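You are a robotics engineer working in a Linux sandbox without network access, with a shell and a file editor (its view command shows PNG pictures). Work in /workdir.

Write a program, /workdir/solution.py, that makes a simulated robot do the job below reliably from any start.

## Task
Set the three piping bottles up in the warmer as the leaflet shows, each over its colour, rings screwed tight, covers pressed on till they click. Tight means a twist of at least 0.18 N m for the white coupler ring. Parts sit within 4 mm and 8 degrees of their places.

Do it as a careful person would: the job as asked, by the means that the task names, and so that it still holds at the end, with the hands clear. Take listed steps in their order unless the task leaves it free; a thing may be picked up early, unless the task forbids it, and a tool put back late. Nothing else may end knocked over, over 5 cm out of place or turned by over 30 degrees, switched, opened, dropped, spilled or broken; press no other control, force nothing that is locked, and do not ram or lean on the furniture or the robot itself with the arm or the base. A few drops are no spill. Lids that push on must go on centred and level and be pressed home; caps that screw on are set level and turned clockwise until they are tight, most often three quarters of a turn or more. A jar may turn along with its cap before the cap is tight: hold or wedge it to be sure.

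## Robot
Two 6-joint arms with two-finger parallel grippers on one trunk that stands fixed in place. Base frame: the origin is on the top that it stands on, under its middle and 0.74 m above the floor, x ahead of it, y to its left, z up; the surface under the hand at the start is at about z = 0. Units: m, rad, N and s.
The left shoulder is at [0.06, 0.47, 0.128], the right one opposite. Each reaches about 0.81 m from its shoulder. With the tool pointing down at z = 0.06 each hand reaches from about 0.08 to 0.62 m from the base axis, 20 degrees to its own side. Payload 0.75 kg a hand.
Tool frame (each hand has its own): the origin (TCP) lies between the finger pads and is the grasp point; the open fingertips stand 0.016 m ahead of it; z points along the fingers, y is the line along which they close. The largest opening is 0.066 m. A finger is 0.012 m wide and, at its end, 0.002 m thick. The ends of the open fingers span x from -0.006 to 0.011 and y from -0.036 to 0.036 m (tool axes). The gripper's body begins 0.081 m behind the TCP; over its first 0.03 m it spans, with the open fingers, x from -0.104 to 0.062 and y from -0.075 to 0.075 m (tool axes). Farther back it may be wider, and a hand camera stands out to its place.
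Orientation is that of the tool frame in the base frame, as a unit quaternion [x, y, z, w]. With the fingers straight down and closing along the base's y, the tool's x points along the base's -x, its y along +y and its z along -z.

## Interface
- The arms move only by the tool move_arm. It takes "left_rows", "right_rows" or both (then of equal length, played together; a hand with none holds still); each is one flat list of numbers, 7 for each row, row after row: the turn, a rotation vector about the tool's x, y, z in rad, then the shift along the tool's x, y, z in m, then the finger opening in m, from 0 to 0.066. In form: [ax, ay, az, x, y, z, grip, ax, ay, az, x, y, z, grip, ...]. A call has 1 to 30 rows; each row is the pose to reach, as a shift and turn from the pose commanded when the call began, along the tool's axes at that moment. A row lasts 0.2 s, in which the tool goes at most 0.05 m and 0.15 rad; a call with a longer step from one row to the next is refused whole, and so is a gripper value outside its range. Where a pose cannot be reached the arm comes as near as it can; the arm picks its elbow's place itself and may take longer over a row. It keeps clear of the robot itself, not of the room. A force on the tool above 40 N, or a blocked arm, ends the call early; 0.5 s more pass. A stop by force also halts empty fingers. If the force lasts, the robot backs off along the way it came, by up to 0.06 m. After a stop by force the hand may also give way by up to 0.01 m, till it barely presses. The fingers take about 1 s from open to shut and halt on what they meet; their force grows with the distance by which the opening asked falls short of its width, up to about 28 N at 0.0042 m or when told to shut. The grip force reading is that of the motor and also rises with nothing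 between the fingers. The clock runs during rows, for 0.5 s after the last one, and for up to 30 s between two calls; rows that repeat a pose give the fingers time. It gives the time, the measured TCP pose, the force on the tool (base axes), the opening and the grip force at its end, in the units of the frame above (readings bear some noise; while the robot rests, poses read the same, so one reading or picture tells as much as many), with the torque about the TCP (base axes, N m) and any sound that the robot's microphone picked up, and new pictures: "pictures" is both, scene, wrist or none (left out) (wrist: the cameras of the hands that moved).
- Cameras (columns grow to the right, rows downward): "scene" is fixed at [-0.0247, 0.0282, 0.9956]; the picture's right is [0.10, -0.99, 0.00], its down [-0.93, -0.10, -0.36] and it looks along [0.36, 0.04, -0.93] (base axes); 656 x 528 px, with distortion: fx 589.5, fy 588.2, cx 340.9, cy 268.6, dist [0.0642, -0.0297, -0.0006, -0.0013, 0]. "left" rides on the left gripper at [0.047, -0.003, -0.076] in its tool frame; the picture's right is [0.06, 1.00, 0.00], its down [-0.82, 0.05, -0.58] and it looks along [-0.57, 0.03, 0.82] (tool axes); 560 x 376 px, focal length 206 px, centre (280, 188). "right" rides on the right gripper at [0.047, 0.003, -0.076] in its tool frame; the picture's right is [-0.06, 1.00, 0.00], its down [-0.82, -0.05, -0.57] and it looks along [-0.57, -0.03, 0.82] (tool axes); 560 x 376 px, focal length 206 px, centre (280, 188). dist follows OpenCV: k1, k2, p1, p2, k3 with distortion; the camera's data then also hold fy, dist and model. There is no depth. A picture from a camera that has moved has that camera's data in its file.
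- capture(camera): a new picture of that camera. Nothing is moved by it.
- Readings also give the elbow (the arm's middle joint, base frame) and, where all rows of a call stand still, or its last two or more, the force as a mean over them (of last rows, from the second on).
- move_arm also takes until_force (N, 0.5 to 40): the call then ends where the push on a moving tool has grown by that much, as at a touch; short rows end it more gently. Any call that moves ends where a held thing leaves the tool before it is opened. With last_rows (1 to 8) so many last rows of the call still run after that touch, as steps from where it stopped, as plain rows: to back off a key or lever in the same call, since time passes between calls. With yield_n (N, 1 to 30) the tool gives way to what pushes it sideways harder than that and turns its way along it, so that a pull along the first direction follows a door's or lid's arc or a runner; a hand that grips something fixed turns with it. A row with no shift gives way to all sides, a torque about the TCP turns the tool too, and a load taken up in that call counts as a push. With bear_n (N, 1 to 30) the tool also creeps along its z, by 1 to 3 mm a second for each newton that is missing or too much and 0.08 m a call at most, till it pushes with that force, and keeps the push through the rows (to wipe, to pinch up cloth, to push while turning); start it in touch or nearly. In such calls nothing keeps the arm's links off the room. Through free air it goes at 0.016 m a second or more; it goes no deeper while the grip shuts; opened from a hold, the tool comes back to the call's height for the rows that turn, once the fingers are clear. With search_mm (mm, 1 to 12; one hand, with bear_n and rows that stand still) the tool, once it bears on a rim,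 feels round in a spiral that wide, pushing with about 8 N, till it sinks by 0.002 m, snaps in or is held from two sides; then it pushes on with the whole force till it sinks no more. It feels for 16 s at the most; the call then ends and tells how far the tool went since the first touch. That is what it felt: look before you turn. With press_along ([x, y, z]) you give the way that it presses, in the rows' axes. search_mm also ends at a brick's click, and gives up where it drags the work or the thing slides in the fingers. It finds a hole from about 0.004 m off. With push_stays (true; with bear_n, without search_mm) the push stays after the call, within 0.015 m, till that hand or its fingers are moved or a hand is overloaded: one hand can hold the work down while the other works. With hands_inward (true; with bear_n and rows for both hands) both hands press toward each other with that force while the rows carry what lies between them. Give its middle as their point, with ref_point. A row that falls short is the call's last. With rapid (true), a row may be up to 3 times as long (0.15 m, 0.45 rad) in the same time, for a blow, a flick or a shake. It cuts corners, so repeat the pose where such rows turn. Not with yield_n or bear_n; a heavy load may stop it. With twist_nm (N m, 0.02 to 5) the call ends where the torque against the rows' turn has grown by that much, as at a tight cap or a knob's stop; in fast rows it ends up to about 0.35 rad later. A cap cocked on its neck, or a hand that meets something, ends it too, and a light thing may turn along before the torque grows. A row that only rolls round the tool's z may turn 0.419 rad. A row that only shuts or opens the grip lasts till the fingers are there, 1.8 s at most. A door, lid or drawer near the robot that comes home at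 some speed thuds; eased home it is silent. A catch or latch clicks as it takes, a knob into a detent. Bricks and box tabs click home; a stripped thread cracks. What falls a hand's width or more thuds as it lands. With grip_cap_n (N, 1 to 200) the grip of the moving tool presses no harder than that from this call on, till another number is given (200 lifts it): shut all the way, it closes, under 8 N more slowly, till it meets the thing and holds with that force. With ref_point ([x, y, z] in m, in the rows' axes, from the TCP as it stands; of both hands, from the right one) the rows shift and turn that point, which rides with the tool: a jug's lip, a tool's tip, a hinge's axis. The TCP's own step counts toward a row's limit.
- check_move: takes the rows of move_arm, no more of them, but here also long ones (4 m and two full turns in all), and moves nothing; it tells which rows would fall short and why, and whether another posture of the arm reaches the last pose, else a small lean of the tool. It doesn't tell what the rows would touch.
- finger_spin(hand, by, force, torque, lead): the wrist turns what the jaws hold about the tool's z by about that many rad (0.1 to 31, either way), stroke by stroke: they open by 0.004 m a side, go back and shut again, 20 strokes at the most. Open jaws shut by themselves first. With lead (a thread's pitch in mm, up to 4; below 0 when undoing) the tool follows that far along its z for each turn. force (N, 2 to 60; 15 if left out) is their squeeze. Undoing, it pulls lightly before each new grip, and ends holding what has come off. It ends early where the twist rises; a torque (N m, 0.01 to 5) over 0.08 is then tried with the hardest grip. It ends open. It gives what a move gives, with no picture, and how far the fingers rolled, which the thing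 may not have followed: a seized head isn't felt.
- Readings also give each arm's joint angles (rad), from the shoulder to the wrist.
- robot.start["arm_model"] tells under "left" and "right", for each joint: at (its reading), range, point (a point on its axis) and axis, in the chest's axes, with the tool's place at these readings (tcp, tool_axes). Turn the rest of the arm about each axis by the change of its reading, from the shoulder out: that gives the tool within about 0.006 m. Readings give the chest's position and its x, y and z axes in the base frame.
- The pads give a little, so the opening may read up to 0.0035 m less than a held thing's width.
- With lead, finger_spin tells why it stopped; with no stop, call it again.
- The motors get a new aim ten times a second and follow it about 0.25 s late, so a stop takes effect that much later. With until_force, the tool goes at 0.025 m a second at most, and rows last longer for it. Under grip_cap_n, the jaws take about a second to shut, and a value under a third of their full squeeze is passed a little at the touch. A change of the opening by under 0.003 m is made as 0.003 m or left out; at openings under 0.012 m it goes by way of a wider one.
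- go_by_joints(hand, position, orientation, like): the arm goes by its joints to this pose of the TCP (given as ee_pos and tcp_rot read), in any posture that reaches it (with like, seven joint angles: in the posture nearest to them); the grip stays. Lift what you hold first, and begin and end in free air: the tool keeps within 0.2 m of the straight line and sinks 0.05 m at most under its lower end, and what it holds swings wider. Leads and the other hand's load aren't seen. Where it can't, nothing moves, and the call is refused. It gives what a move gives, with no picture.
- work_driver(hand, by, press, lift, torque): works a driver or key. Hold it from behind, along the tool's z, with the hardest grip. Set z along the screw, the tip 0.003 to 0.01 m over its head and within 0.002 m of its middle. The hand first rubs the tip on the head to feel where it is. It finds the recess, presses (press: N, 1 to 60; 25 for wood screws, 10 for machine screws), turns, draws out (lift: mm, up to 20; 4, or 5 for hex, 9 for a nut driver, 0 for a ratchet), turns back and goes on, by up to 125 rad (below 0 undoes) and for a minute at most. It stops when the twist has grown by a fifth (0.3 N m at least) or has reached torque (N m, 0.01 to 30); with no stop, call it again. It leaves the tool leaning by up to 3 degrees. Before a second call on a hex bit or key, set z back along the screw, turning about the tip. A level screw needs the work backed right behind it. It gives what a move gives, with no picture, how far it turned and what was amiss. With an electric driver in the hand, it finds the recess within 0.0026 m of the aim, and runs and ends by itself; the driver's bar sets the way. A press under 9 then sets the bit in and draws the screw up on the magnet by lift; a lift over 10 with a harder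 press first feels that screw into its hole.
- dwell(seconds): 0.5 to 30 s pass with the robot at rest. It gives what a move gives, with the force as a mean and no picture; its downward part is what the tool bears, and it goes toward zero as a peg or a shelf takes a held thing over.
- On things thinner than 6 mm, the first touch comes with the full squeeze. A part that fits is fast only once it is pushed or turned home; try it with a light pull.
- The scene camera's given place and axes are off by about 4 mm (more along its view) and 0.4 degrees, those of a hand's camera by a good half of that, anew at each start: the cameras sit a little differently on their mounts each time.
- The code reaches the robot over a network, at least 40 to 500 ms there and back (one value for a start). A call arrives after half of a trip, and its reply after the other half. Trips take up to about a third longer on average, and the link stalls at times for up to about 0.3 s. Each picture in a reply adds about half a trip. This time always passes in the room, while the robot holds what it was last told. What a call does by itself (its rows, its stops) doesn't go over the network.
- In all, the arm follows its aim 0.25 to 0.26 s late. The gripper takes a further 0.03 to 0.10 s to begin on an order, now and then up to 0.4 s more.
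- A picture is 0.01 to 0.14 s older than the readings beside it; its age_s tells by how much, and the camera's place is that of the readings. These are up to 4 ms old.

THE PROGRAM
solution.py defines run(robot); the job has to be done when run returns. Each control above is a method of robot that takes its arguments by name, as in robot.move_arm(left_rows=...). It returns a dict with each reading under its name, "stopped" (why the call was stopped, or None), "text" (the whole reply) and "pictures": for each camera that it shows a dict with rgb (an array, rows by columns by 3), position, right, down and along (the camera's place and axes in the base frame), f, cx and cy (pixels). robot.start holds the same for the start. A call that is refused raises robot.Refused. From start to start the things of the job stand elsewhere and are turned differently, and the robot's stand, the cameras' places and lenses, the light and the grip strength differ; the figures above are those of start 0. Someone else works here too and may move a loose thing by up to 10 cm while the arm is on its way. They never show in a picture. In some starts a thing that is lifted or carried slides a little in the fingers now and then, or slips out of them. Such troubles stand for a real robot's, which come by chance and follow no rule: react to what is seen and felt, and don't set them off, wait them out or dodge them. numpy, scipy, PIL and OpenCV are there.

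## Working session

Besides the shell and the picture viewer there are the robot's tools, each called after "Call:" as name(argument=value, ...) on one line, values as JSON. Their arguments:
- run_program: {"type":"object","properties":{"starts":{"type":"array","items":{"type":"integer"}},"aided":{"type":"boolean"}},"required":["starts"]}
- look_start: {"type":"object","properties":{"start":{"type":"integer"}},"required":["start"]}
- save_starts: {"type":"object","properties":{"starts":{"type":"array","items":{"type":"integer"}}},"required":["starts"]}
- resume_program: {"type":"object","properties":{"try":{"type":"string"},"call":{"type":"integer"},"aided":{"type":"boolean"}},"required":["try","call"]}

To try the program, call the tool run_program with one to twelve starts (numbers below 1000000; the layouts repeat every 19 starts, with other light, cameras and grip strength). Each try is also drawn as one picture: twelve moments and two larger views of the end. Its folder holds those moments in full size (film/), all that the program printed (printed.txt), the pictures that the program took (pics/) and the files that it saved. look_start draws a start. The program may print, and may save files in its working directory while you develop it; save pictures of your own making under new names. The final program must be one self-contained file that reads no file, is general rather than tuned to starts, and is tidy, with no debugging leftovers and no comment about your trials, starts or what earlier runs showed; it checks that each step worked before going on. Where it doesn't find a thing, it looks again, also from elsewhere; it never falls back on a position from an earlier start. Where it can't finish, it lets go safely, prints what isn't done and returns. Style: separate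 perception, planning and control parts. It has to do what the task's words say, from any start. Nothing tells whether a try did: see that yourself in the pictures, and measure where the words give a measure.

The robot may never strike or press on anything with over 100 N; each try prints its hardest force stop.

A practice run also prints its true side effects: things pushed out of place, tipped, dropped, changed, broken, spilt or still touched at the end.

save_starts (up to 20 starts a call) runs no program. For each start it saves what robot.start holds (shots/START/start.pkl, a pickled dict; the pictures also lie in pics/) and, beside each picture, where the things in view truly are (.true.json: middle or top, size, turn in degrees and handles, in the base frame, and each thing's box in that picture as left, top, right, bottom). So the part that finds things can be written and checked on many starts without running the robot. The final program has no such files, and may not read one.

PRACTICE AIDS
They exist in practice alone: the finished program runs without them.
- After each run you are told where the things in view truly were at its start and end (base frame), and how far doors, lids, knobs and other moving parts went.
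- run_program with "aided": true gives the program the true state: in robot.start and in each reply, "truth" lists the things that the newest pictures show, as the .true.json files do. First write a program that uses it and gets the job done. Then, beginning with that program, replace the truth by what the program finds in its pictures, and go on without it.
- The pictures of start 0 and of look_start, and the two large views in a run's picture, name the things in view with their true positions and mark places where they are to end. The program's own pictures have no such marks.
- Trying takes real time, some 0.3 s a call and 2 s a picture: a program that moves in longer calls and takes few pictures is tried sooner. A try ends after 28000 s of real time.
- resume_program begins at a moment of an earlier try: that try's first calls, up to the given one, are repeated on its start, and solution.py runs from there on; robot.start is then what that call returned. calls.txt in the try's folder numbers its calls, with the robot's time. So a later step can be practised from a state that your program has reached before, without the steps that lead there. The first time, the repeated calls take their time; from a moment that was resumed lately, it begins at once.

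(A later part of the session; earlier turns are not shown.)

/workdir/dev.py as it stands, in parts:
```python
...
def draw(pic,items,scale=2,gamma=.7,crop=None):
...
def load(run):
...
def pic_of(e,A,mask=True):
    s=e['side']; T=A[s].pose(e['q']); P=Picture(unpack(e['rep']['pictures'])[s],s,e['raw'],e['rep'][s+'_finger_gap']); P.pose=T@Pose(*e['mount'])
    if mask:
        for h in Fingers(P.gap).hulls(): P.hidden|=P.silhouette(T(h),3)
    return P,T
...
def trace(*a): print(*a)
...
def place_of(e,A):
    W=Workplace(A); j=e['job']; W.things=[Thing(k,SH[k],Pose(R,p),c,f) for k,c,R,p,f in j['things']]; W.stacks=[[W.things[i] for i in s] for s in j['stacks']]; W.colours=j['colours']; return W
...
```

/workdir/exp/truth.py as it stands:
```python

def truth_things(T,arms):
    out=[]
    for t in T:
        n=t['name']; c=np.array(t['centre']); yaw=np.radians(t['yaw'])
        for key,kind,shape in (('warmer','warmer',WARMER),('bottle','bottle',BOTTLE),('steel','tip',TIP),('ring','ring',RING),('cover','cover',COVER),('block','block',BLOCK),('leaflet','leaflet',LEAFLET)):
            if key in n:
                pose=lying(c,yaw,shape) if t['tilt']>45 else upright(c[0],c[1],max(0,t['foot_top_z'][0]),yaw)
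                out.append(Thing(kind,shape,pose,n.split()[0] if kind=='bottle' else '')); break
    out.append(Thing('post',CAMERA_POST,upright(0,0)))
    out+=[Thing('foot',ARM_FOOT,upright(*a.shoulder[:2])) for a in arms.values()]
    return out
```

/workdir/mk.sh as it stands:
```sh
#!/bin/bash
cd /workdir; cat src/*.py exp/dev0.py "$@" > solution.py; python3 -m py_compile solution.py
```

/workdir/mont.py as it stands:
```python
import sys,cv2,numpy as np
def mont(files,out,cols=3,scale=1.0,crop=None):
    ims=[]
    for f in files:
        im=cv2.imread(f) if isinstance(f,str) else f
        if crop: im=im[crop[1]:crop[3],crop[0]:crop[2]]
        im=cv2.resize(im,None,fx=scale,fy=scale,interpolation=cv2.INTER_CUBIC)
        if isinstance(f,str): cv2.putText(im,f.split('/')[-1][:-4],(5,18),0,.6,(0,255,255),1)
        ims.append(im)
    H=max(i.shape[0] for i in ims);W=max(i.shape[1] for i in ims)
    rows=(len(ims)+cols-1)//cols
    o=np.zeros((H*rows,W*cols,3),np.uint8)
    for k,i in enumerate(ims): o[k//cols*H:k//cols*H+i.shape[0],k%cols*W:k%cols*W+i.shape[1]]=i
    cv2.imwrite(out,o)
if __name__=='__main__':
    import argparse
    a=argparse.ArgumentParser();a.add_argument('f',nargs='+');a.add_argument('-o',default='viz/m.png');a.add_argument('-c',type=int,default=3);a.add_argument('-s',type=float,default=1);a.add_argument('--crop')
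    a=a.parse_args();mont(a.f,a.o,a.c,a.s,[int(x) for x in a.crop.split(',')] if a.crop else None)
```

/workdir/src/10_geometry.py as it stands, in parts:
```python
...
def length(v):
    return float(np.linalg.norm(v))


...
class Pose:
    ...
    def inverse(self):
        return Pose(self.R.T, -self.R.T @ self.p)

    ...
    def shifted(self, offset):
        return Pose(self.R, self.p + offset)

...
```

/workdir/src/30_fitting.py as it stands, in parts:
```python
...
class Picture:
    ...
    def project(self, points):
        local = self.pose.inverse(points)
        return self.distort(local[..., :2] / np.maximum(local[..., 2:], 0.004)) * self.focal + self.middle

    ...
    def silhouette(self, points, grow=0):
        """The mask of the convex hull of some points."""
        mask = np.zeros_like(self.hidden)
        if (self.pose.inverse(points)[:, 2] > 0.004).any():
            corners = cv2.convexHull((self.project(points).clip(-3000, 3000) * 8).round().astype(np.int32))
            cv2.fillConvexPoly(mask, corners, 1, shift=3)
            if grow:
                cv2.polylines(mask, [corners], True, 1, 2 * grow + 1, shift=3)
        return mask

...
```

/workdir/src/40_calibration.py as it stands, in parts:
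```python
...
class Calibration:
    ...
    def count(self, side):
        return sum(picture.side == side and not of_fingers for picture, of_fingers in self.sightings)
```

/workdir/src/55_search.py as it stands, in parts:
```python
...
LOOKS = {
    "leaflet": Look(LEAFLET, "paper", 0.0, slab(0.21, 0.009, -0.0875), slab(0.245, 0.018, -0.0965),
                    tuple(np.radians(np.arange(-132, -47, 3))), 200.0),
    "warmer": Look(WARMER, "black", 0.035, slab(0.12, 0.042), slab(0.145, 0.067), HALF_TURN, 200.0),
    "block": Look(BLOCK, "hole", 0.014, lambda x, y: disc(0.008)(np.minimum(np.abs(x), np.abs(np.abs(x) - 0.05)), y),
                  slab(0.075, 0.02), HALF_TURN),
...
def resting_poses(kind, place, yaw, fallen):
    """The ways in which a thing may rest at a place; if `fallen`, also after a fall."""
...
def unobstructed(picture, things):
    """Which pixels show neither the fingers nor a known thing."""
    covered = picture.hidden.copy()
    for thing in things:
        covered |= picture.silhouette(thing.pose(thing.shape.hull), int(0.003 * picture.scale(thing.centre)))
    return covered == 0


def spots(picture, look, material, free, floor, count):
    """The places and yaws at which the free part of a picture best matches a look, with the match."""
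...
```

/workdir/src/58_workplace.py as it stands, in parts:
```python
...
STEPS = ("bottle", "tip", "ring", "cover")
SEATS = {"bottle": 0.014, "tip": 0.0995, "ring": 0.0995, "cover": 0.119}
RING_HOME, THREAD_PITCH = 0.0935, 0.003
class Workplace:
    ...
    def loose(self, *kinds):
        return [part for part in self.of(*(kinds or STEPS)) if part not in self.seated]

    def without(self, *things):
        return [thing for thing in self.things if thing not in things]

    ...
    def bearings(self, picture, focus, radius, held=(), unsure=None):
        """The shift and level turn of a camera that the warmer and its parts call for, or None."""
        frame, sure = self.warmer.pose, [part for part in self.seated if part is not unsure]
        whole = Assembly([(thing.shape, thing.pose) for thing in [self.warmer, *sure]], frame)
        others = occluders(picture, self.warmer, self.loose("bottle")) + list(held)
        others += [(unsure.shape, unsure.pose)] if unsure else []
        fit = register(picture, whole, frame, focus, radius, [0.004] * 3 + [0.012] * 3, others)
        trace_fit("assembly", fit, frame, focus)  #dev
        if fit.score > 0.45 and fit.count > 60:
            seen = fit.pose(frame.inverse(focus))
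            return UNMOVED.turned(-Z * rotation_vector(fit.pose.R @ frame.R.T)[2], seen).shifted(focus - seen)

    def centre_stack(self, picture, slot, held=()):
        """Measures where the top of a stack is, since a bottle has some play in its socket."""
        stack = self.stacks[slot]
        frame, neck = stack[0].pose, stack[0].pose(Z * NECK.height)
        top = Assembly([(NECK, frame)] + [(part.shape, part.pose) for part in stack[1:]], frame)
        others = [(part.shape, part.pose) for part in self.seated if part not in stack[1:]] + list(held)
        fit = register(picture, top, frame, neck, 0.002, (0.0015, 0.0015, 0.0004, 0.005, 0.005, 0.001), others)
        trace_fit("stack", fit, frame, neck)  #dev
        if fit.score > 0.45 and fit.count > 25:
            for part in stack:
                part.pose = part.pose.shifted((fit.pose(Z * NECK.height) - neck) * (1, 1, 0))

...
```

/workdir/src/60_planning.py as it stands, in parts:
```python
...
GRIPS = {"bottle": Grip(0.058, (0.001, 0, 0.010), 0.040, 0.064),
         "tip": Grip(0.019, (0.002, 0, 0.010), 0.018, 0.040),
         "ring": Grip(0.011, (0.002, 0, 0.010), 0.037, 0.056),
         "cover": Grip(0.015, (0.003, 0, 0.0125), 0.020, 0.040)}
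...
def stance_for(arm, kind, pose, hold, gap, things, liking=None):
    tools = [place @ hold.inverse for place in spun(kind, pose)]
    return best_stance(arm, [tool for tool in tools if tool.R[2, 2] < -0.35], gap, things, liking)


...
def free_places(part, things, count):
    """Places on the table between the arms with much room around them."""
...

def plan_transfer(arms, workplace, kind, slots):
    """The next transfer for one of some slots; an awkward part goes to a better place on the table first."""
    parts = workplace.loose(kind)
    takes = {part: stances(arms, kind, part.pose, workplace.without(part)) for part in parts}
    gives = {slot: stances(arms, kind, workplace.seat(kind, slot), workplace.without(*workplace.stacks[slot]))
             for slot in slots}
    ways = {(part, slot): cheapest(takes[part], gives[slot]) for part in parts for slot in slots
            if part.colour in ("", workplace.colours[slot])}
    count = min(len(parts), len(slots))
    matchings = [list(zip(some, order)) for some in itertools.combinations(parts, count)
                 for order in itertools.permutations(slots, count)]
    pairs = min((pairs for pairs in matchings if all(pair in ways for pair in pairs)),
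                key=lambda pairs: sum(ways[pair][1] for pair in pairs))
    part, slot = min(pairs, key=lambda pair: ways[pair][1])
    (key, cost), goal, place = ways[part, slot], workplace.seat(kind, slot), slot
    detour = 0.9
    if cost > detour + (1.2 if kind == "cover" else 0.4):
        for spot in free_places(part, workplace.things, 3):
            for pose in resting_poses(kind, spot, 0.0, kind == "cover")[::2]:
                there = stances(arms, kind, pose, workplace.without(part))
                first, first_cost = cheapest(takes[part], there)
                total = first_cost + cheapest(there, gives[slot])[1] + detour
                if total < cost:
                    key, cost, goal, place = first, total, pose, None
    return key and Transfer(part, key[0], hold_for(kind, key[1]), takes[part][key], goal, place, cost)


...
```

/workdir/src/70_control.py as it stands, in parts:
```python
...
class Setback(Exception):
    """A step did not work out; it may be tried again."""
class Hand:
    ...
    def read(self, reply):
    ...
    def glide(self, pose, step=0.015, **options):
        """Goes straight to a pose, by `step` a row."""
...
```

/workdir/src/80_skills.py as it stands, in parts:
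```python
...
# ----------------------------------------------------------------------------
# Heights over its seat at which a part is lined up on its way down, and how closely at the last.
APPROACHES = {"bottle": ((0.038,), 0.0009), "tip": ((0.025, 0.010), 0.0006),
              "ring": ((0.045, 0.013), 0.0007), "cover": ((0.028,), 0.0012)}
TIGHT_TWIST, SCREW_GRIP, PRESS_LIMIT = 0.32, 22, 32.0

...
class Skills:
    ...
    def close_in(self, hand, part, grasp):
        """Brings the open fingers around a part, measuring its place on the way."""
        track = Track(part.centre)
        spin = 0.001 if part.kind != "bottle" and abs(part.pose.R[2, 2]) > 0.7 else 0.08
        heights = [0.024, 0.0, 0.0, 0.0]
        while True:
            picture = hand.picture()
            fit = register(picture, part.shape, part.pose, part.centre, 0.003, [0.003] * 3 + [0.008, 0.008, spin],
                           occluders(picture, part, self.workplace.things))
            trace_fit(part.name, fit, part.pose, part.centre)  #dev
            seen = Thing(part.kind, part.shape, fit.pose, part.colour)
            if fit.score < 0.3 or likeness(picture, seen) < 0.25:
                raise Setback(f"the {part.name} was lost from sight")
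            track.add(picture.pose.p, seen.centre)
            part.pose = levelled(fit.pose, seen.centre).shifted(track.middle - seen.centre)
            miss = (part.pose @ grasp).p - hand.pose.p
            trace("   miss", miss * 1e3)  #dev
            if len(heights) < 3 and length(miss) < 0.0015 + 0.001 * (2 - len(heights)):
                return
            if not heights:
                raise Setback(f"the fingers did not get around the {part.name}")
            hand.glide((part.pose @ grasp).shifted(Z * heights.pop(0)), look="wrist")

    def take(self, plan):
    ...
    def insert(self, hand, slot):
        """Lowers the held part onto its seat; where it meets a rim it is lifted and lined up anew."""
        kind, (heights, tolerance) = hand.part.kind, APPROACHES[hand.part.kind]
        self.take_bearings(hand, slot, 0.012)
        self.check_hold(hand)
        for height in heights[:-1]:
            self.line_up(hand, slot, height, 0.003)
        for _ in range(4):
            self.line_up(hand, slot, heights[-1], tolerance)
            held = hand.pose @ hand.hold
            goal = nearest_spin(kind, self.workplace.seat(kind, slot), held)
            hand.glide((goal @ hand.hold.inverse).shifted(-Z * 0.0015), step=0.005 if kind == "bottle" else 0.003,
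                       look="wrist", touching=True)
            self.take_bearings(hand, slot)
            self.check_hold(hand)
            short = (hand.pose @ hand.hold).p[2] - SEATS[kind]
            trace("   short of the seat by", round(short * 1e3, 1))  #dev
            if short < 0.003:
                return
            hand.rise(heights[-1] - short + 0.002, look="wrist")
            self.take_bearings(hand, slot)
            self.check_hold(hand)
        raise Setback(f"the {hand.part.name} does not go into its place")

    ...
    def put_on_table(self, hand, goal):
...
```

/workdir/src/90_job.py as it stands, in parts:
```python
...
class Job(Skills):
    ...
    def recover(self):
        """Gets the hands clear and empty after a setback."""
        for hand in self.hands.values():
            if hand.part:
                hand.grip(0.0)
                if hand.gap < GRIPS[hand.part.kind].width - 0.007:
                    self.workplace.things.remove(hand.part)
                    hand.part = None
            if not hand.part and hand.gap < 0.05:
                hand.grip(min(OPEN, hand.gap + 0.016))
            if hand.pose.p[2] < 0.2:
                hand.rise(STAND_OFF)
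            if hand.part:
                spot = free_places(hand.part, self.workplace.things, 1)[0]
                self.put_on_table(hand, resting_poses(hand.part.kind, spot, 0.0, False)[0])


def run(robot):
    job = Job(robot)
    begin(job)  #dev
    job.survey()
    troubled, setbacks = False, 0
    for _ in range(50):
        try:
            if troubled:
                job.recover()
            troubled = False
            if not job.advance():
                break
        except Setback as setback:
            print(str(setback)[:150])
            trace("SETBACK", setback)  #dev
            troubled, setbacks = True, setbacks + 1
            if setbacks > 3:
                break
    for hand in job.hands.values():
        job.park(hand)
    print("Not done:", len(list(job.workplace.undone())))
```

```bash
cd /workdir && sed -n 732,790p runs/018_start39/log.txt | cut -c1-190; sed -n 819,838p runs/018_start39/log.txt | cut -c1-190
```

```text
PLAN cover [ 280.4 -245.7    9.8] right slot 2 cost 1.6 lean 25
266 park<go<approach l t=730 [164.6 732.4 269.3] F [1.4, 3.4, 1.2] Tz 0.05 gap 0.0   
267 go<approach<take r t=734 [ 277.3 -255.9   69.8] F [-0.5, 0.9, 2.5] Tz -0.04 gap 0.0404   | cover [ 275 -250   10] y-142.0 t90
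   fit recognised cover 0.70 n=0 [ 3.6 -0.3 -0.4] [-0.1  0.1 -0.2]
   ends [0.89, 0.68]
   fit cover 0.89 n=119 [-0.  0.  0.] [-0.   0.   0.1]
   miss [  3.1   7.1 -47.9]
268 glide<close_in<take r t=736 [ 281.6 -248.5   46. ] F [0.8, -0.5, 2.9] Tz -0.06 gap 0.0404   | cover [ 275 -250   10] y-142.0 t90
   fit cover 0.87 n=121 [ 0.1 -0.3  0.5] [-0.   0.  -0.1]
   miss [ -1.2  -0.5 -23.8]
269 glide<close_in<take r t=738 [ 279.  -247.7   23.8] F [0.5, 1.0, 2.7] Tz -0.01 gap 0.0404   | cover [ 275 -250   10] y-142.0 t90
   fit cover 0.81 n=120 [-0.4  0.1  0.9] [-0.   0.1  0.1]
   miss [ 1.1 -1.3 -0.9]
270 glide<close_in<take r t=740 [ 280.2 -248.3   21.8] F [0.3, 0.4, 2.7] Tz -0.02 gap 0.0404   | cover [ 275 -250   10] y-142.0 t90
   fit cover 0.81 n=121 [-0.2 -0.  -0.1] [-0.   0.1 -0.1]
   miss [-0.2 -0.7  1. ]
271 grip<take<bring r t=741 [ 280.5 -248.5   21.5] F [-0.5, 0.2, 4.2] Tz -0.02 gap 0.0184   
272 glide<rise<take r t=743 [ 280.5 -250.4   75.9] F [0.4, 0.0, -3.9] Tz 0.03 gap 0.0184   | cover [ 276 -251   65] y-42.0 t90
   fit held near 0.75 n=58 [-0.1  0.1  0.6] [ 0.2 -0.2  0.1]
   hold vs plan [-0.1  0.1 -1.8] [-0.  -0.1 -0.1]
273 go<approach<carry r t=748 [281.6  89.5 185.3] F [-1.7, -8.4, -0.2] Tz 0.0 gap 0.0184   | cover [288  89 182] y-166.0 t1
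   fit assembly 0.77 n=539 [-2.  -1.4 -1.1] [ 0.5 -1.1  0.2]
   fit stack 0.74 n=168 [-0.2 -0.1  0.3] [-0.  -0.1  0. ]
   fit held near 0.95 n=57 [-0.4 -0.1  0.2] [ 0.2 -1.   0. ]
   line up 0.028 [ -2.7  -1.  -22.7] [ 0.6  1.4 -0. ]
274 glide<line_up<insert r t=750 [281.5  91.6 164.5] F [-0.4, 0.4, 1.0] Tz -0.11 gap 0.0184   | cover [286  90 160] y-165.0 t1
   fit assembly 0.80 n=591 [ 0.4  0.2 -1.3] [ 0.5 -0.9 -0. ]
   fit stack 0.71 n=132 [-0.2 -0.   0.1] [-0.1  0.  -0. ]
   fit held near 0.95 n=58 [-0.1  0.   0.2] [ 0.1 -0.3 -0. ]
   line up 0.028 [-0.  -1.8 -2. ] [-0.1  0.5  0. ]
275 glide<line_up<insert r t=752 [280.3  89.9 161.4] F [-0.1, 8.3, -1.5] Tz -0.1 gap 0.0184   | cover [284  89 156] y-165.0 t1
   fit assembly 0.78 n=610 [ 0.5 -0.1 -0. ] [ 0.6 -0.9 -0. ]
   fit stack 0.68 n=118 [-0.2 -0.1  0.1] [-0.1  0.1 -0. ]
   fit held near 0.92 n=59 [-0.1 -0.   0.2] [ 0.1 -0.1 -0. ]
   line up 0.028 [ 1.4 -0.3  2.2] [-0.1 -0.2  0. ]
276 glide<insert<put_in r t=756 [280.4  90.3 139.3] F [0.1, 0.4, 3.7] Tz -0.16 gap 0.0184   | cover [286  89 134] y-166.0 t1
   fit assembly 0.82 n=630 [-0.2  0.6  0.6] [ 0.5 -0.6  0.1]
   fit stack 0.68 n=76 [ 0.  -0.1  0.2] [-0.1  0.1 -0. ]
   fit held near 0.85 n=58 [-0.4 -0.3  0.3] [-0.5  0.4  0. ]
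   fit held far 0.93 n=58 [-0.9 -0.5  0.9] [-0.8  0.7  0. ]
   short of the seat by 4.1
277 glide<rise<insert r t=758 [280.9  89.  165.9] F [0.2, 0.3, -2.8] Tz 0.11 gap 0.0184   | cover [286  88 161] y-166.0 t1
   fit assembly 0.79 n=578 [-0.  -0.1 -0.5] [ 0.6 -0.9  0.1]
   fit stack 0.70 n=127 [-0.1 -0.2  0.2] [0.  0.1 0. ]
   fit held near 0.93 n=58 [ 0.5  0.4 -0.3] [ 0.6 -0.8 -0. ]
   line up 0.028 [ 0.4  0.3 -3.5] [-0.2  0.5 -0. ]
278 glide<line_up<insert r t=760 [280.3  88.9 166.5] F [-1.8, -5.6, 0.1] Tz -0.13 gap 0.0184   | cover [285  87 160] y-166.0 t1
   fit assembly 0.78 n=586 [-0.   0.1  1.1] [ 0.7 -0.9 -0. ]
   fit stack 0.64 n=121 [-0.1  0.   0.1] [-0.  0. -0.]
   fit held near 0.94 n=58 [ 0.2  0.1 -0.2] [ 0.3 -0.  -0. ]
   line up 0.028 [ 0.9  0.6 -2.2] [-0.7  0.1 -0. ]
279 glide<insert<put_in r t=764 [282.1  90.5 138.5] F [-1.4, -2.7, 6.7] Tz -0.19 gap 0.0184   | cover [287  90 134] y-165.0 t1
   fit assembly 0.77 n=620 [ 1.  -0.4 -0.3] [ 0.3 -0.6  0.1]
   fit stack 0.69 n=72 [0.7 0.7 0.7] [-0.1  0.2 -0. ]
   fit held near 0.86 n=58 [-0.2 -0.3  0.1] [-0.6  0.4  0. ]
   fit held far 0.93 n=58 [-0.5 -0.4  0.4] [-0.8  0.7  0. ]
   short of the seat by 3.8
280 glide<rise<insert r t=766 [281.9  92.4 162.5] F [-0.2, -0.3, -2.3] Tz 0.15 gap 0.0184   | cover [287  91 159] y-165.0 t1
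   fit assembly 0.79 n=575 [-0.6 -0.7 -0.5] [ 0.3 -0.8  0.2]
SETBACK the cover does not go into its place
286 grip<recover l t=782 [163.6 729.7 270.4] F [1.7, 1.5, 2.0] Tz 0.0 gap 0.016   
287 grip<recover r t=782 [282.6  88.8 169.6] F [-0.6, 0.5, -2.7] Tz 0.09 gap 0.0184   
288 glide<rise<recover r t=784 [283.2  89.2 222.3] F [-0.3, -0.2, -4.2] Tz 0.16 gap 0.0184   
289 go<approach<carry r t=788 [270.5 -29.4  77.2] F [1.1, 1.2, 2.3] Tz 0.04 gap 0.0184   | cover [262 -32  66] y-14.0 t92
   fit held near 0.73 n=58 [-0.2  0.1 -0.1] [-0.  -0.  -0.2]
   fit held far 0.78 n=53 [ 1.4 -0.   1.1] [-0.  -2.9 -0.3]
290 glide<put_on_table<recover r t=790 [272.  -29.5  29.7] F [0.1, 1.4, 2.5] Tz 0.01 gap 0.0184   
291 glide<put_on_table<recover r t=792 [270.7 -29.2  20.9] F [1.6, -0.9, 9.0] Tz 0.05 gap 0.0184   
292 grip<release<put_on_table r t=793 [270.8 -33.8  19.8] F [-0.1, -7.0, 13.4] Tz 0.02 gap 0.0346   
293 glide<rise<release r t=795 [270.7 -33.2  72.7] F [0.6, 1.3, -3.2] Tz -0.08 gap 0.0364   | cover [262 -30  10] y89.0 t90
PLAN cover [267.  -30.    9.8] right slot None cost 2.5 lean -0
294 go<approach<take r t=804 [272.1 -30.2  78.5] F [-0.5, 1.2, 2.2] Tz 0.01 gap 0.0404   | cover [262 -30  10] y89.0 t90
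   found cover 1/1 ('', [258, -50, 10], 0.3)
   NOT RECOGNISED
PLAN cover [257.6 -50.4   9.8] left slot 0 cost 2.3 lean 25
295 park<go<approach r t=814 [ 158.6 -732.5  265.8] F [2.1, -4.3, 0.5] Tz 0.01 gap 0.0404   
296 go<approach<take l t=820 [258.7 -39.7  58.3] F [0.9, -1.2, 1.4] Tz -0.02 gap 0.04   | cover [262 -30  10] y89.0 t90
   fit recognised cover 0.87 n=0 [ 9.8 22.3  2. ] [  0.1  -0.1 -79.2]
   ends [0.92, 0.73]
```

```bash
cd /workdir && cat > t_1.py <<'EOF'
from dev import *
ims=[]
for run,n in (('018_start42',175),('018_start39',294),('018_start38',None)):
    L,A=load(run)
    if n is None:
        n=int([l for l in open(f'runs/{run}/log.txt').read().split('SETBACK')[0].split('\n') if l[:1].isdigit()][-1].split()[0]); print(n)
    e=L[n]; P,T=pic_of(e,A); W=place_of(e,A)
    part=min(W.loose(),key=lambda t:length(t.centre-T.p))
    free=unobstructed(P,W.without(part))
    im=draw(P,[(part.shape,part.pose)],scale=1.2); ims.append(im)
    ims.append(cv2.resize(np.dstack([free*255]*3).astype(np.uint8),None,fx=1.2,fy=1.2))
    look=LOOKS[part.kind]
    print(part.kind,spots(P,look,look.material,free,0,4))
mont(ims,'viz/m.png',2)
EOF
python3 t_1.py
```

```text
ring []
cover []
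55
ring [(array([0.31, 0.02, 0.  ]), 0.0, np.float32(0.68584925)), (array([ 0.34, -0.27,  0.  ]), 0.0, np.float32(0.44268337)), (array([0.53, 0.04, 0.  ]), 0.0, np.float32(0.39553535)), (array([ 0.32, -0.19,  0.  ]), 0.0, np.float32(0.3586651))]
```

View /workdir/viz/m.png

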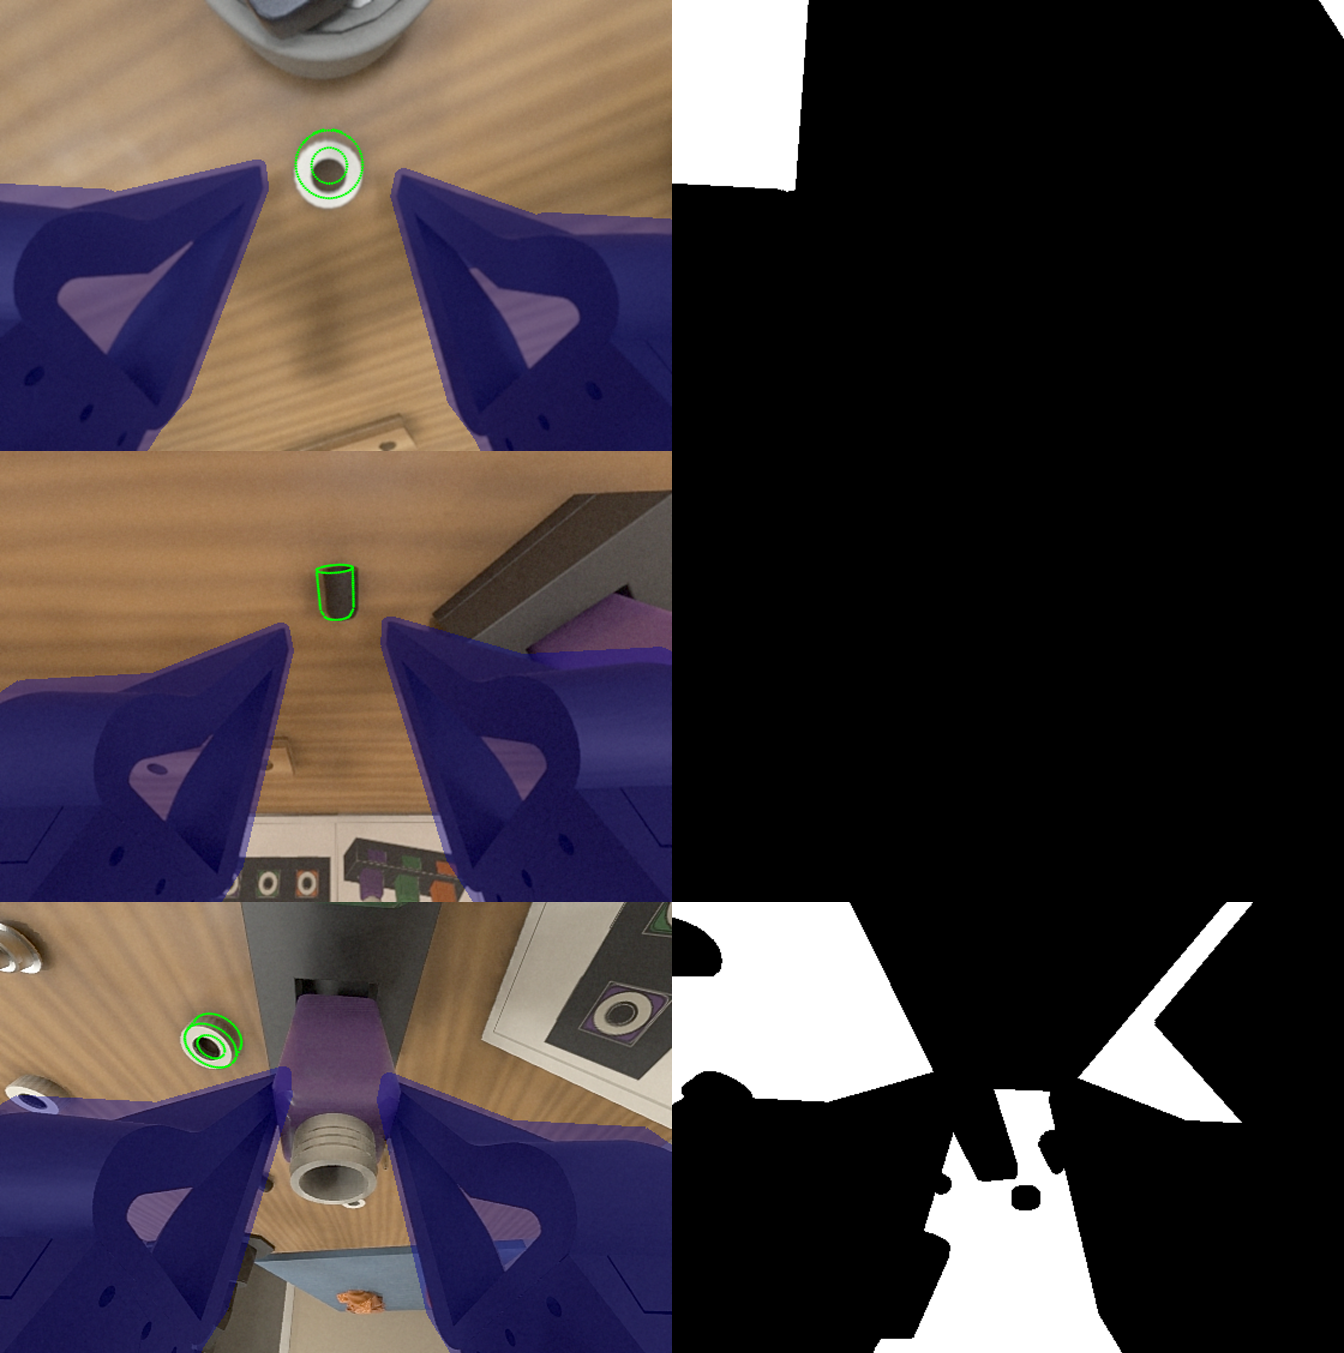

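```bash
cd /workdir && python3 - <<'EOF'
import re
def sub(f,a,b,n=1):
    s=open(f).read(); assert s.count(a)>=1,(f,a); open(f,'w').write(s.replace(a,b) if n==0 else s.replace(a,b,n))
sub('src/30_fitting.py','''        """The mask of the convex hull of some points."""
        mask = np.zeros_like(self.hidden)
        if (self.pose.inverse(points)[:, 2] > 0.004).any():
            corners = cv2.convexHull((self.project(points).clip(-3000, 3000) * 8).round().astype(np.int32))
''','''        """The mask of the convex hull of some points, as far as it is in front of the camera."""
        mask, depth = np.zeros_like(self.hidden), self.pose.inverse(points)[:, 2] - 0.01
        front, back = points[depth > 0], points[depth <= 0]
        if len(front):
            shares = depth[depth > 0, None] / (depth[depth > 0, None] - depth[depth <= 0])
            cuts = front[:, None] + shares[..., None] * (back - front[:, None])
            pixels = self.project(np.vstack([front, cuts.reshape(-1, 3)]))
            corners = cv2.convexHull((pixels * 8).round().astype(np.int32))
''')
sub('src/58_workplace.py','"cover": 0.119}','"cover": 0.121}')
sub('src/58_workplace.py','fit.score > 0.45 and fit.count > 60','fit.score > 0.45 and fit.count > 25')
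sub('src/80_skills.py','''        heights = [0.024, 0.0, 0.0, 0.0]
        while True:
''','''        for attempt, height in enumerate((0.024, 0.0, 0.0, 0.0, 0.0, 0.0)):
''')
sub('src/80_skills.py','''            miss = (part.pose @ grasp).p - hand.pose.p
            trace("   miss", miss * 1e3)  #dev
            if len(heights) < 3 and length(miss) < 0.0015 + 0.001 * (2 - len(heights)):
                return
            if not heights:
                raise Setback(f"the fingers did not get around the {part.name}")
            hand.glide((part.pose @ grasp).shifted(Z * heights.pop(0)), look="wrist")
''','''            miss = hand.pose.inverse((part.pose @ grasp).p)
            trace("   miss", miss * 1e3)  #dev
            if (np.abs(miss) < np.array([0.0008, 0.0015, 0.0008]) + 0.0005 * attempt).all():
                return
            hand.glide((part.pose @ grasp).shifted(Z * height), look="wrist")
        raise Setback(f"the fingers did not get around the {part.name}")
''')
sub('src/80_skills.py','''# Heights over its seat at which a part is lined up on its way down, and how closely at the last.
APPROACHES = {"bottle": ((0.038,), 0.0009), "tip": ((0.025, 0.010), 0.0006),
              "ring": ((0.045, 0.013), 0.0007), "cover": ((0.028,), 0.0012)}
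''','''# The heights over its seat at which a part is lined up on its way down, how closely at the last
# of them, and how far over the seat it may seem to stop without having met a rim.
APPROACHES = {"bottle": ((0.038,), 0.0009, 0.006), "tip": ((0.025, 0.010), 0.0006, 0.003),
              "ring": ((0.045, 0.013), 0.0007, 0.0035), "cover": ((0.026,), 0.0012, 0.005)}
''')
sub('src/80_skills.py','kind, (heights, tolerance) = hand','kind, (heights, tolerance, leeway) = hand')
sub('src/80_skills.py','if short < 0.003:','if short < leeway:')
sub('src/90_job.py','''                spot = free_places(hand.part, self.workplace.things, 1)[0]
                self.put_on_table(hand, resting_poses(hand.part.kind, spot, 0.0, False)[0])
''','''                self.put_on_table(hand, plan_set_down(hand.arm, hand.part, hand.hold, self.workplace.things))
''')
sub('src/60_planning.py','''def plan_transfer(arms''','''def plan_set_down(arm, part, hold, things):
    """A free place on the table and a pose there in which a part can be left as it is held."""
    others, options = [thing for thing in things if thing is not part], []
    for spot in free_places(part, things, 5):
        for pose in resting_poses(part.kind, spot, 0.0, True):
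            stance = stance_for(arm, part.kind, pose, hold, GRIPS[part.kind].opening, others)
            usual = (abs(pose.R[2, 2]) < 0.7) == (part.kind == "cover")
            options += [(stance.cost + 3 * (not usual), pose)] if stance else []
    return min(options, key=lambda option: option[0], default=(0, None))[1]


def plan_transfer(arms''')
sub('src/90_job.py','''    for _ in range(50):
        try:
''','''    for _ in range(45):
        if max(h.reply["clock"] for h in job.hands.values()) > 1250: break  #dev
        try:
''')
sub('src/90_job.py','if setbacks > 3:','if setbacks > 5:')
EOF
./mk.sh && python3 t_1.py && python3 t_f.py all 0 2>&1 | tail -15
```

```text
ring [(array([ 0.09, -0.04,  0.  ]), 0.0, np.float32(0.70100486))]
cover [(array([ 0.27, -0.03,  0.  ]), 0.0, np.float32(0.8124672))]
55
ring [(array([0.31, 0.02, 0.  ]), 0.0, np.float32(0.68584925)), (array([ 0.34, -0.27,  0.  ]), 0.0, np.float32(0.44268337)), (array([ 0.66, -0.11,  0.  ]), 0.0, np.float32(0.37462896)), (array([ 0.7 , -0.13,  0.  ]), 0.0, np.float32(0.36994377))]
19 leaf 2mm/-1(2.41) | warm 3mm/0(1.45) |  3mm/0(1.37) 4mm/-1(1.98,) 4mm/2(2.39) L[(3.65), (1.79), (1.22)] ('ogp', -0.0) bloc 3mm/-0(1.58) | ring 1mm(4.25) 2mm(2.84) 4mm(2.01) | cove 2mm/-0(2.6) 3mm/1(2.46) 3mm/-3(1.11) | tip 2mm(4.66) 1mm(3.74) 4mm(3.49) |  32s
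21 leaf 4mm/0(2.83) | warm 4mm/-1(1.09) |  17mm/-2(3.1) 16mm/-1(2.24) 16mm/-2(1.21) L[(1.42), (0.69), (0.56)] ('ogp', -0.0) bloc 3mm/0(1.06) | ring 2mm(2.0) 4mm(1.77) 3mm(1.05) 385mm(0.38), 2, 0, (0.38)) | cove 4mm/4(3.62) 4mm/1(3.0) 3mm/4(1.04) | tip 5mm(2.45) 3mm(1.21) 3mm(0.63) |  31s
25 leaf 4mm/0(2.68) | warm 6mm/0(1.45) |  8mm/0(0.84) 7mm/1(1.79) 9mm/-2(1.48) L[(2.61), (1.31), (1.3)] ('ogp', -0.0) bloc 3mm/2(1.02) | ring 6mm(4.9) 5mm(2.98) 4mm(2.48) | cove 3mm/2(4.28) 5mm/0(2.6) 4mm/-4(1.02) | tip 4mm(2.23) 3mm(1.39) 5mm(0.57) |  24s
28 leaf 13mm/-1(2.11) | warm 9mm/-0(0.47) |  6mm/-4(0.82,) 10mm/-1(1.23) 9mm/-3(1.12) L[(4.51), (2.41), (1.59)] ('ogp', -0.0) bloc 2mm/0(2.31) | ring 2mm(5.52) 3mm(5.07) 3mm(3.41) | cove 2mm/1(6.43) 0mm/-0(5.25) 1mm/-0(5.04) | tip 2mm(3.77) 2mm(2.41) 2mm(1.83) |  30s
31 leaf 5mm/3(2.23) | warm 11mm/2(1.38) |  1mm/0(1.11) 6mm/-1(1.84,) 0mm/2(1.18) L[(6.45), (3.49), (2.3)] ('ogp', -0.01) bloc 4mm/-1(0.86) | ring 5mm(2.19) 4mm(1.91) 4mm(1.31) | cove 3mm/0(4.22) 3mm/-0(3.79) 3mm/-2(3.5) | tip 2mm(2.31) 1mm(0.32) 2mm(0.32) |  28s
35 leaf 7mm/-0(2.35) | warm 6mm/-1(0.65) |  11mm/-1(1.33) 12mm/3(1.7,) 6mm/4(2.14) L[(4.64), (2.32), (1.66)] ('ogp', -0.0) bloc 8mm/0(2.35) | ring 5mm(4.54) 10mm(4.42) 7mm(1.1) | cove 9mm/2(4.8) 9mm/0(2.7) 9mm/2(1.72) | tip 10mm(4.24) 9mm(2.89) 8mm(1.24) |  28s
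```

Call:
run_program(starts=[57,58,59,60,61,62,63,64,65,66], aided=true)

```text
start 57: the program did not end by itself; ended at 155 s after 47 calls; force stops 0; side effects: none; picture: runs/019_start57/film.png
truly, at the start (base frame, m): melt warmer middle [0.434, 0.107, 0.023], turned -104.0 degrees; orange piping bottle middle [0.215, 0.224, 0.046], turned -149.0 degrees; steel piping tip middle [0.234, 0.095, 0.021], turned 19.0 degrees; green piping bottle middle [0.316, 0.331, 0.046], turned -113.0 degrees; steel piping tip middle [0.332, 0.15, 0.021], turned 105.0 degrees; purple piping bottle middle [0.421, 0.425, 0.046], turned 165.0 degrees; steel piping tip middle [0.439, -0.136, 0.021], turned 95.0 degrees; white coupler ring middle [0.314, 0.018, 0.008], turned -108.0 degrees; black tip cover middle [0.142, 0.153, 0.01], turned -17.0 degrees; white coupler ring middle [0.388, -0.27, 0.008], turned 155.0 degrees; black tip cover middle [0.268, -0.194, 0.01], turned -66.0 degrees; white coupler ring middle [0.128, -0.001, 0.008], turned -109.0 degrees; black tip cover middle [0.083, -0.109, 0.01], turned -78.0 degrees; nozzle block middle [0.36, -0.11, 0.007], turned -90.0 degrees; leaflet middle [0.637, 0.181, 0.133], turned -95.0 degrees
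truly, at the end (base frame, m): melt warmer middle [0.434, 0.107, 0.023], turned -104.0 degrees; orange piping bottle middle [0.452, 0.179, 0.06], turned -104.0 degrees; steel piping tip middle [0.234, 0.095, 0.021], turned 19.0 degrees; green piping bottle middle [0.434, 0.106, 0.06], turned 166.0 degrees; steel piping tip middle [0.332, 0.15, 0.021], turned 105.0 degrees; purple piping bottle middle [0.421, 0.425, 0.046], turned 165.0 degrees; steel piping tip middle [0.439, -0.136, 0.021], turned 95.0 degrees; white coupler ring middle [0.314, 0.018, 0.008], turned -108.0 degrees; black tip cover middle [0.142, 0.153, 0.01], turned -17.0 degrees; white coupler ring middle [0.388, -0.27, 0.008], turned 155.0 degrees; black tip cover middle [0.268, -0.194, 0.01], turned -66.0 degrees; white coupler ring middle [0.128, -0.001, 0.008], turned -109.0 degrees; black tip cover middle [0.083, -0.109, 0.01], turned -78.0 degrees; leaflet middle [0.637, 0.181, 0.133], turned -95.0 degrees; stoneware mixing bowl middle [0.63, 0.7, 0.063], turned -90.0 degrees

start 58: the simulator could not run this start; take another

start 59: the simulator could not run this start; take another

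start 60: the program crashed; ended at 137 s after 37 calls; force stops 0; side effects: pb bottle orange is still touched; picture: runs/019_start60/film.png
truly, at the start (base frame, m): melt warmer middle [0.262, 0.115, 0.023], turned 162.0 degrees; orange piping bottle middle [0.358, 0.26, 0.046], turned 154.0 degrees; steel piping tip middle [0.288, -0.315, 0.021], turned -35.0 degrees; green piping bottle middle [0.342, -0.04, 0.046], turned -38.0 degrees; steel piping tip middle [0.516, -0.148, 0.021], turned -45.0 degrees; purple piping bottle middle [0.485, 0.087, 0.046], turned 91.0 degrees; steel piping tip middle [0.403, -0.081, 0.021], turned -6.0 degrees; white coupler ring middle [0.295, -0.246, 0.008], turned -116.0 degrees; black tip cover middle [0.222, -0.152, 0.01], turned -112.0 degrees; white coupler ring middle [0.219, -0.056, 0.008], turned -157.0 degrees; black tip cover middle [0.443, -0.01, 0.01], turned 172.0 degrees; white coupler ring middle [0.076, -0.079, 0.008], turned 68.0 degrees; black tip cover middle [0.32, -0.178, 0.01], turned 32.0 degrees; nozzle block middle [0.41, -0.21, 0.007], turned -90.0 degrees; leaflet middle [0.646, 0.14, 0.133], turned -98.0 degrees
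truly, at the end (base frame, m): melt warmer middle [0.262, 0.115, 0.023], turned 162.0 degrees; orange piping bottle middle [0.337, 0.09, 0.091], turned 162.0 degrees; steel piping tip middle [0.288, -0.315, 0.021], turned -35.0 degrees; green piping bottle middle [0.342, -0.04, 0.046], turned -38.0 degrees; steel piping tip middle [0.516, -0.148, 0.021], turned -45.0 degrees; purple piping bottle middle [0.485, 0.087, 0.046], turned 91.0 degrees; steel piping tip middle [0.403, -0.081, 0.021], turned -6.0 degrees; white coupler ring middle [0.295, -0.246, 0.008], turned -116.0 degrees; black tip cover middle [0.222, -0.152, 0.01], turned -112.0 degrees; white coupler ring middle [0.219, -0.056, 0.008], turned -157.0 degrees; black tip cover middle [0.443, -0.01, 0.01], turned 172.0 degrees; white coupler ring middle [0.076, -0.079, 0.008], turned 68.0 degrees; black tip cover middle [0.32, -0.178, 0.01], turned 32.0 degrees; leaflet middle [0.646, 0.14, 0.133], turned -98.0 degrees; nozzle block middle [0.41, -0.21, 0.007], turned -90.0 degrees
Traceback (most recent call last):
  File "solution.py", line 2094, in run
    if not job.advance():
           ~~~~~~~~~~~^^
  File "solution.py", line 2064, in advance
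    self.bring(STEPS[level], [slot for slot, stack in enumerate(stacks) if len(stack) == level])
    ~~~~~~~~~~^^^^^^^^^^^^^^^^^^^^^^^^^^^^^^^^^^^^^^^^^^^^^^^^^^^^^^^^^^^^^^^^^^^^^^^^^^^^^^^^^^
  File "solution.py", line 2053, in bring
    self.put_in(hand, plan.slot)
    ~~~~~~~~~~~^^^^^^^^^^^^^^^^^
  File "solution.py", line 1875, in put_in
    self.insert(hand, slot)
    ~~~~~~~~~~~^^^^^^^^^^^^
  File "solution.py", line 1854, in insert
    hand.rise(heights[-1] - short + 0.002, look="wrist")
    ~~~~~~~~~^^^^^^^^^^^^^^^^^^^^^^^^^^^^^^^^^^^^^^^^^^^
  File "solution.py", line 1648, in rise
    return self.glide(target, look=look)
           ~~~~~~~~~~^^^^^^^^^^^^^^^^^^^
  File "solution.py", line 1640, in glide
    self.follow(path + path[-1:], **options)
    ~~~~~~~~~~~^^^^^^^^^^^^^^^^^^^^^^^^^^^^^
  File "solution.py", line 1606, in follow
    self.send(commands, **options)
    ~~~~~~~~~^^^^^^^^^^^^^^^^^^^^^
  File "solution.py", line 1592, in send
    self.read(self.robot.move_arm(**{self.side + "_rows": rows}, **options))
              ~~~~~~~~~~~~~~~~~~~^^^^^^^^^^^^^^^^^^^^^^^^^^^^^^^^^^^^^^^^^^
Refused: row 1 steps farther than a row can; nothing moved

start 61: the program ran to its end; ended at 872 s after 285 calls; force stops 0; side effects: none; picture: runs/019_start61/film.png
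truly, at the start (base frame, m): melt warmer middle [0.253, 0.228, 0.023], turned 178.0 degrees; orange piping bottle middle [0.506, 0.353, 0.046], turned -11.0 degrees; steel piping tip middle [0.235, 0.065, 0.021], turned -152.0 degrees; green piping bottle middle [0.263, 0.369, 0.046], turned 117.0 degrees; steel piping tip middle [0.31, 0.081, 0.021], turned 82.0 degrees; purple piping bottle middle [0.27, -0.016, 0.046], turned 44.0 degrees; steel piping tip middle [0.228, -0.145, 0.021], turned -150.0 degrees; white coupler ring middle [0.47, 0.112, 0.008], turned -61.0 degrees; black tip cover middle [0.47, -0.176, 0.01], turned -7.0 degrees; white coupler ring middle [0.37, -0.026, 0.008], turned 117.0 degrees; black tip cover middle [0.163, -0.276, 0.01], turned 100.0 degrees; white coupler ring middle [0.089, -0.04, 0.008], turned 17.0 degrees; black tip cover middle [0.173, 0.018, 0.01], turned 16.0 degrees; nozzle block middle [0.36, -0.16, 0.007], turned -90.0 degrees; leaflet middle [0.653, 0.176, 0.133], turned -90.0 degrees
truly, at the end (base frame, m): melt warmer middle [0.253, 0.228, 0.023], turned 178.0 degrees; orange piping bottle middle [0.328, 0.225, 0.06], turned -96.0 degrees; steel piping tip middle [0.327, 0.225, 0.119], turned -141.0 degrees; green piping bottle middle [0.253, 0.227, 0.06], turned 177.0 degrees; steel piping tip middle [0.252, 0.227, 0.119], turned 97.0 degrees; purple piping bottle middle [0.178, 0.231, 0.06], turned -5.0 degrees; white coupler ring middle [0.253, 0.227, 0.102], turned -44.0 degrees; black tip cover middle [0.47, -0.176, 0.01], turned -7.0 degrees; white coupler ring middle [0.178, 0.231, 0.102], turned 104.0 degrees; black tip cover middle [0.178, 0.231, 0.132], turned -10.0 degrees; white coupler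 ring middle [0.328, 0.225, 0.102], turned 0.0 degrees; black tip cover middle [0.173, 0.018, 0.01], turned 16.0 degrees
the cover was lost from sight
the cover was lost from sight
the cover was lost from sight
the cover was lost from sight
the cover was lost from sight
the cover was lost from sight
Not done: 2

start 62: the simulator could not run this start; take another

start 63: the simulator could not run this start; take another

start 64: the program ran to its end; ended at 965 s after 321 calls; force stops 0; side effects: none; picture: runs/019_start64/film.png
truly, at the start (base frame, m): melt warmer middle [0.263, 0.192, 0.023], turned -171.0 degrees; orange piping bottle middle [0.383, 0.373, 0.046], turned -164.0 degrees; steel piping tip middle [0.252, -0.168, 0.021], turned 46.0 degrees; green piping bottle middle [0.273, -0.013, 0.046], turned -136.0 degrees; steel piping tip middle [0.245, -0.222, 0.021], turned -59.0 degrees; purple piping bottle middle [0.139, 0.051, 0.046], turned -20.0 degrees; steel piping tip middle [0.308, -0.191, 0.021], turned -24.0 degrees; white coupler ring middle [0.569, -0.176, 0.008], turned -172.0 degrees; black tip cover middle [0.363, 0.029, 0.01], turned -39.0 degrees; white coupler ring middle [0.226, 0.076, 0.008], turned -102.0 degrees; black tip cover middle [0.224, -0.277, 0.01], turned -58.0 degrees; white coupler ring middle [0.176, -0.145, 0.008], turned 71.0 degrees; black tip cover middle [0.458, -0.275, 0.01], turned 112.0 degrees; nozzle block middle [0.41, -0.16, 0.007], turned -90.0 degrees; leaflet middle [0.566, 0.181, 0.133], turned -88.0 degrees
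truly, at the end (base frame, m): melt warmer middle [0.263, 0.191, 0.023], turned -171.0 degrees; orange piping bottle middle [0.338, 0.202, 0.06], turned -174.0 degrees; steel piping tip middle [0.337, 0.202, 0.119], turned 74.0 degrees; green piping bottle middle [0.264, 0.191, 0.06], turned -174.0 degrees; steel piping tip middle [0.264, 0.191, 0.119], turned -62.0 degrees; purple piping bottle middle [0.189, 0.18, 0.06], turned 6.0 degrees; steel piping tip middle [0.189, 0.18, 0.119], turned -26.0 degrees; white coupler ring middle [0.189, 0.18, 0.102], turned -129.0 degrees; black tip cover middle [0.337, 0.202, 0.132], turned 19.0 degrees; white coupler ring middle [0.338, 0.202, 0.102], turned -89.0 degrees; black tip cover middle [0.264, 0.191, 0.132], turned -104.0 degrees; white coupler ring middle [0.264, 0.191, 0.102], turned 117.0 degrees; black tip cover middle [0.189, 0.18, 0.132], turned -58.0 degrees
Not done: 0

start 65: the program ran to its end; ended at 864 s after 295 calls; force stops 0; side effects: none; picture: runs/019_start65/film.png
truly, at the start (base frame, m): melt warmer middle [0.149, 0.151, 0.023], turned 159.0 degrees; orange piping bottle middle [0.216, 0.366, 0.046], turned 33.0 degrees; steel piping tip middle [0.194, -0.069, 0.021], turned 26.0 degrees; green piping bottle middle [0.027, 0.286, 0.046], turned -51.0 degrees; steel piping tip middle [0.335, 0.096, 0.021], turned -167.0 degrees; purple piping bottle middle [0.362, 0.037, 0.046], turned -127.0 degrees; steel piping tip middle [0.305, -0.072, 0.021], turned 148.0 degrees; white coupler ring middle [0.317, -0.377, 0.008], turned -23.0 degrees; black tip cover middle [0.399, -0.13, 0.01], turned 178.0 degrees; white coupler ring middle [0.169, -0.345, 0.008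], turned -68.0 degrees; black tip cover middle [0.285, 0.032, 0.01], turned 146.0 degrees; white coupler ring middle [0.181, -0.261, 0.008], turned 151.0 degrees; black tip cover middle [0.171, -0.118, 0.01], turned -20.0 degrees; nozzle block middle [0.31, -0.21, 0.007], turned -90.0 degrees; leaflet middle [0.554, -0.06, 0.133], turned -93.0 degrees
truly, at the end (base frame, m): melt warmer middle [0.15, 0.151, 0.023], turned 159.0 degrees; orange piping bottle middle [0.22, 0.124, 0.06], turned 66.0 degrees; steel piping tip middle [0.079, 0.178, 0.119], turned 12.0 degrees; green piping bottle middle [0.15, 0.151, 0.06], turned 66.0 degrees; steel piping tip middle [0.22, 0.125, 0.119], turned 177.0 degrees; purple piping bottle middle [0.079, 0.178, 0.06], turned 159.0 degrees; steel piping tip middle [0.15, 0.151, 0.119], turned 126.0 degrees; white coupler ring middle [0.15, 0.151, 0.102], turned 83.0 degrees; black tip cover middle [0.399, -0.13, 0.01], turned 178.0 degrees; white coupler ring middle [0.22, 0.124, 0.102], turned 129.0 degrees; black tip cover middle [0.285, 0.032, 0.01], turned 146.0 degrees; white coupler ring middle [0.079, 0.178, 0.102], turned 115.0 degrees; black tip cover middle [0.171, -0.118, 0.01], turned -20.0 degrees
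the cover was lost from sight
the cover was lost from sight
the cover was lost from sight
the cover was lost from sight
the cover was lost from sight
the cover was lost from sight
Not done: 3

start 66: the simulator could not run this start; take another
```

```bash
cd /workdir; ls runs | grep 019; for s in 57 58 59 62; do echo == $s; ls runs/019_start$s; tail -3 runs/019_start$s/printed.txt; tail -2 runs/019_start$s/log.txt | cut -c1-150; done; free -m; cat /sys/fs/cgroup/memory.events /sys/fs/cgroup/memory.max /sys/fs/cgroup/memory.peak 2>/dev/null; df -h /workdir | tail -1
```

```text
019_start57
019_start58
019_start59
019_start60
019_start61
019_start62
019_start63
019_start64
019_start65
019_start66
== 57
calls.txt
film
film.png
log.pkl
log.txt
pics
printed.txt
solution.py
PLAN purple bottle [423.9 424.1  45.2] left slot 2 cost 0.4 lean 12
45 go<approach<take l t=155 [422.  423.8 122.8] F [0.8, 0.5, 2.4] Tz -0.02 gap 0.0643   | bottle [421 425  46] y165.0 t0
== 58
log.pkl
log.txt
pics
printed.txt
solution.py
PLAN tip [189.1  31.7  22. ] left slot 0 cost 0.0 lean 0
58 go<approach<take l t=228 [190.4  30.3  85.5] F [-0.2, -1.8, 2.7] Tz 0.01 gap 0.0402   | tip [184  30  21] y151.0 t0
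== 59
log.pkl
log.txt
pics
printed.txt
solution.py
PLAN tip [213.9  61.6  21.1] left slot 1 cost 0.0 lean -0
59 go<approach<take l t=217 [214.2  59.3  82.8] F [-0.4, -0.6, 2.6] Tz 0.0 gap 0.0404   | tip [217  63  21] y43.0 t0
== 62
log.pkl
log.txt
pics
printed.txt
solution.py
   hold vs plan [-0.4  0.2  1.4] [ 0.  -0.9  0. ]
81 go<approach<carry l t=246 [309.1 143.8 182.4] F [0.0, -0.9, -4.3] Tz -0.01 gap 0.0174   | tip [300 148 172] y-45.0 t2
               total        used        free      shared  buff/cache   available
Mem:            3984         352        3360          13         497        3632
Swap:              0           0           0
/dev/vda        252G  4.4G   77G   6% /
```

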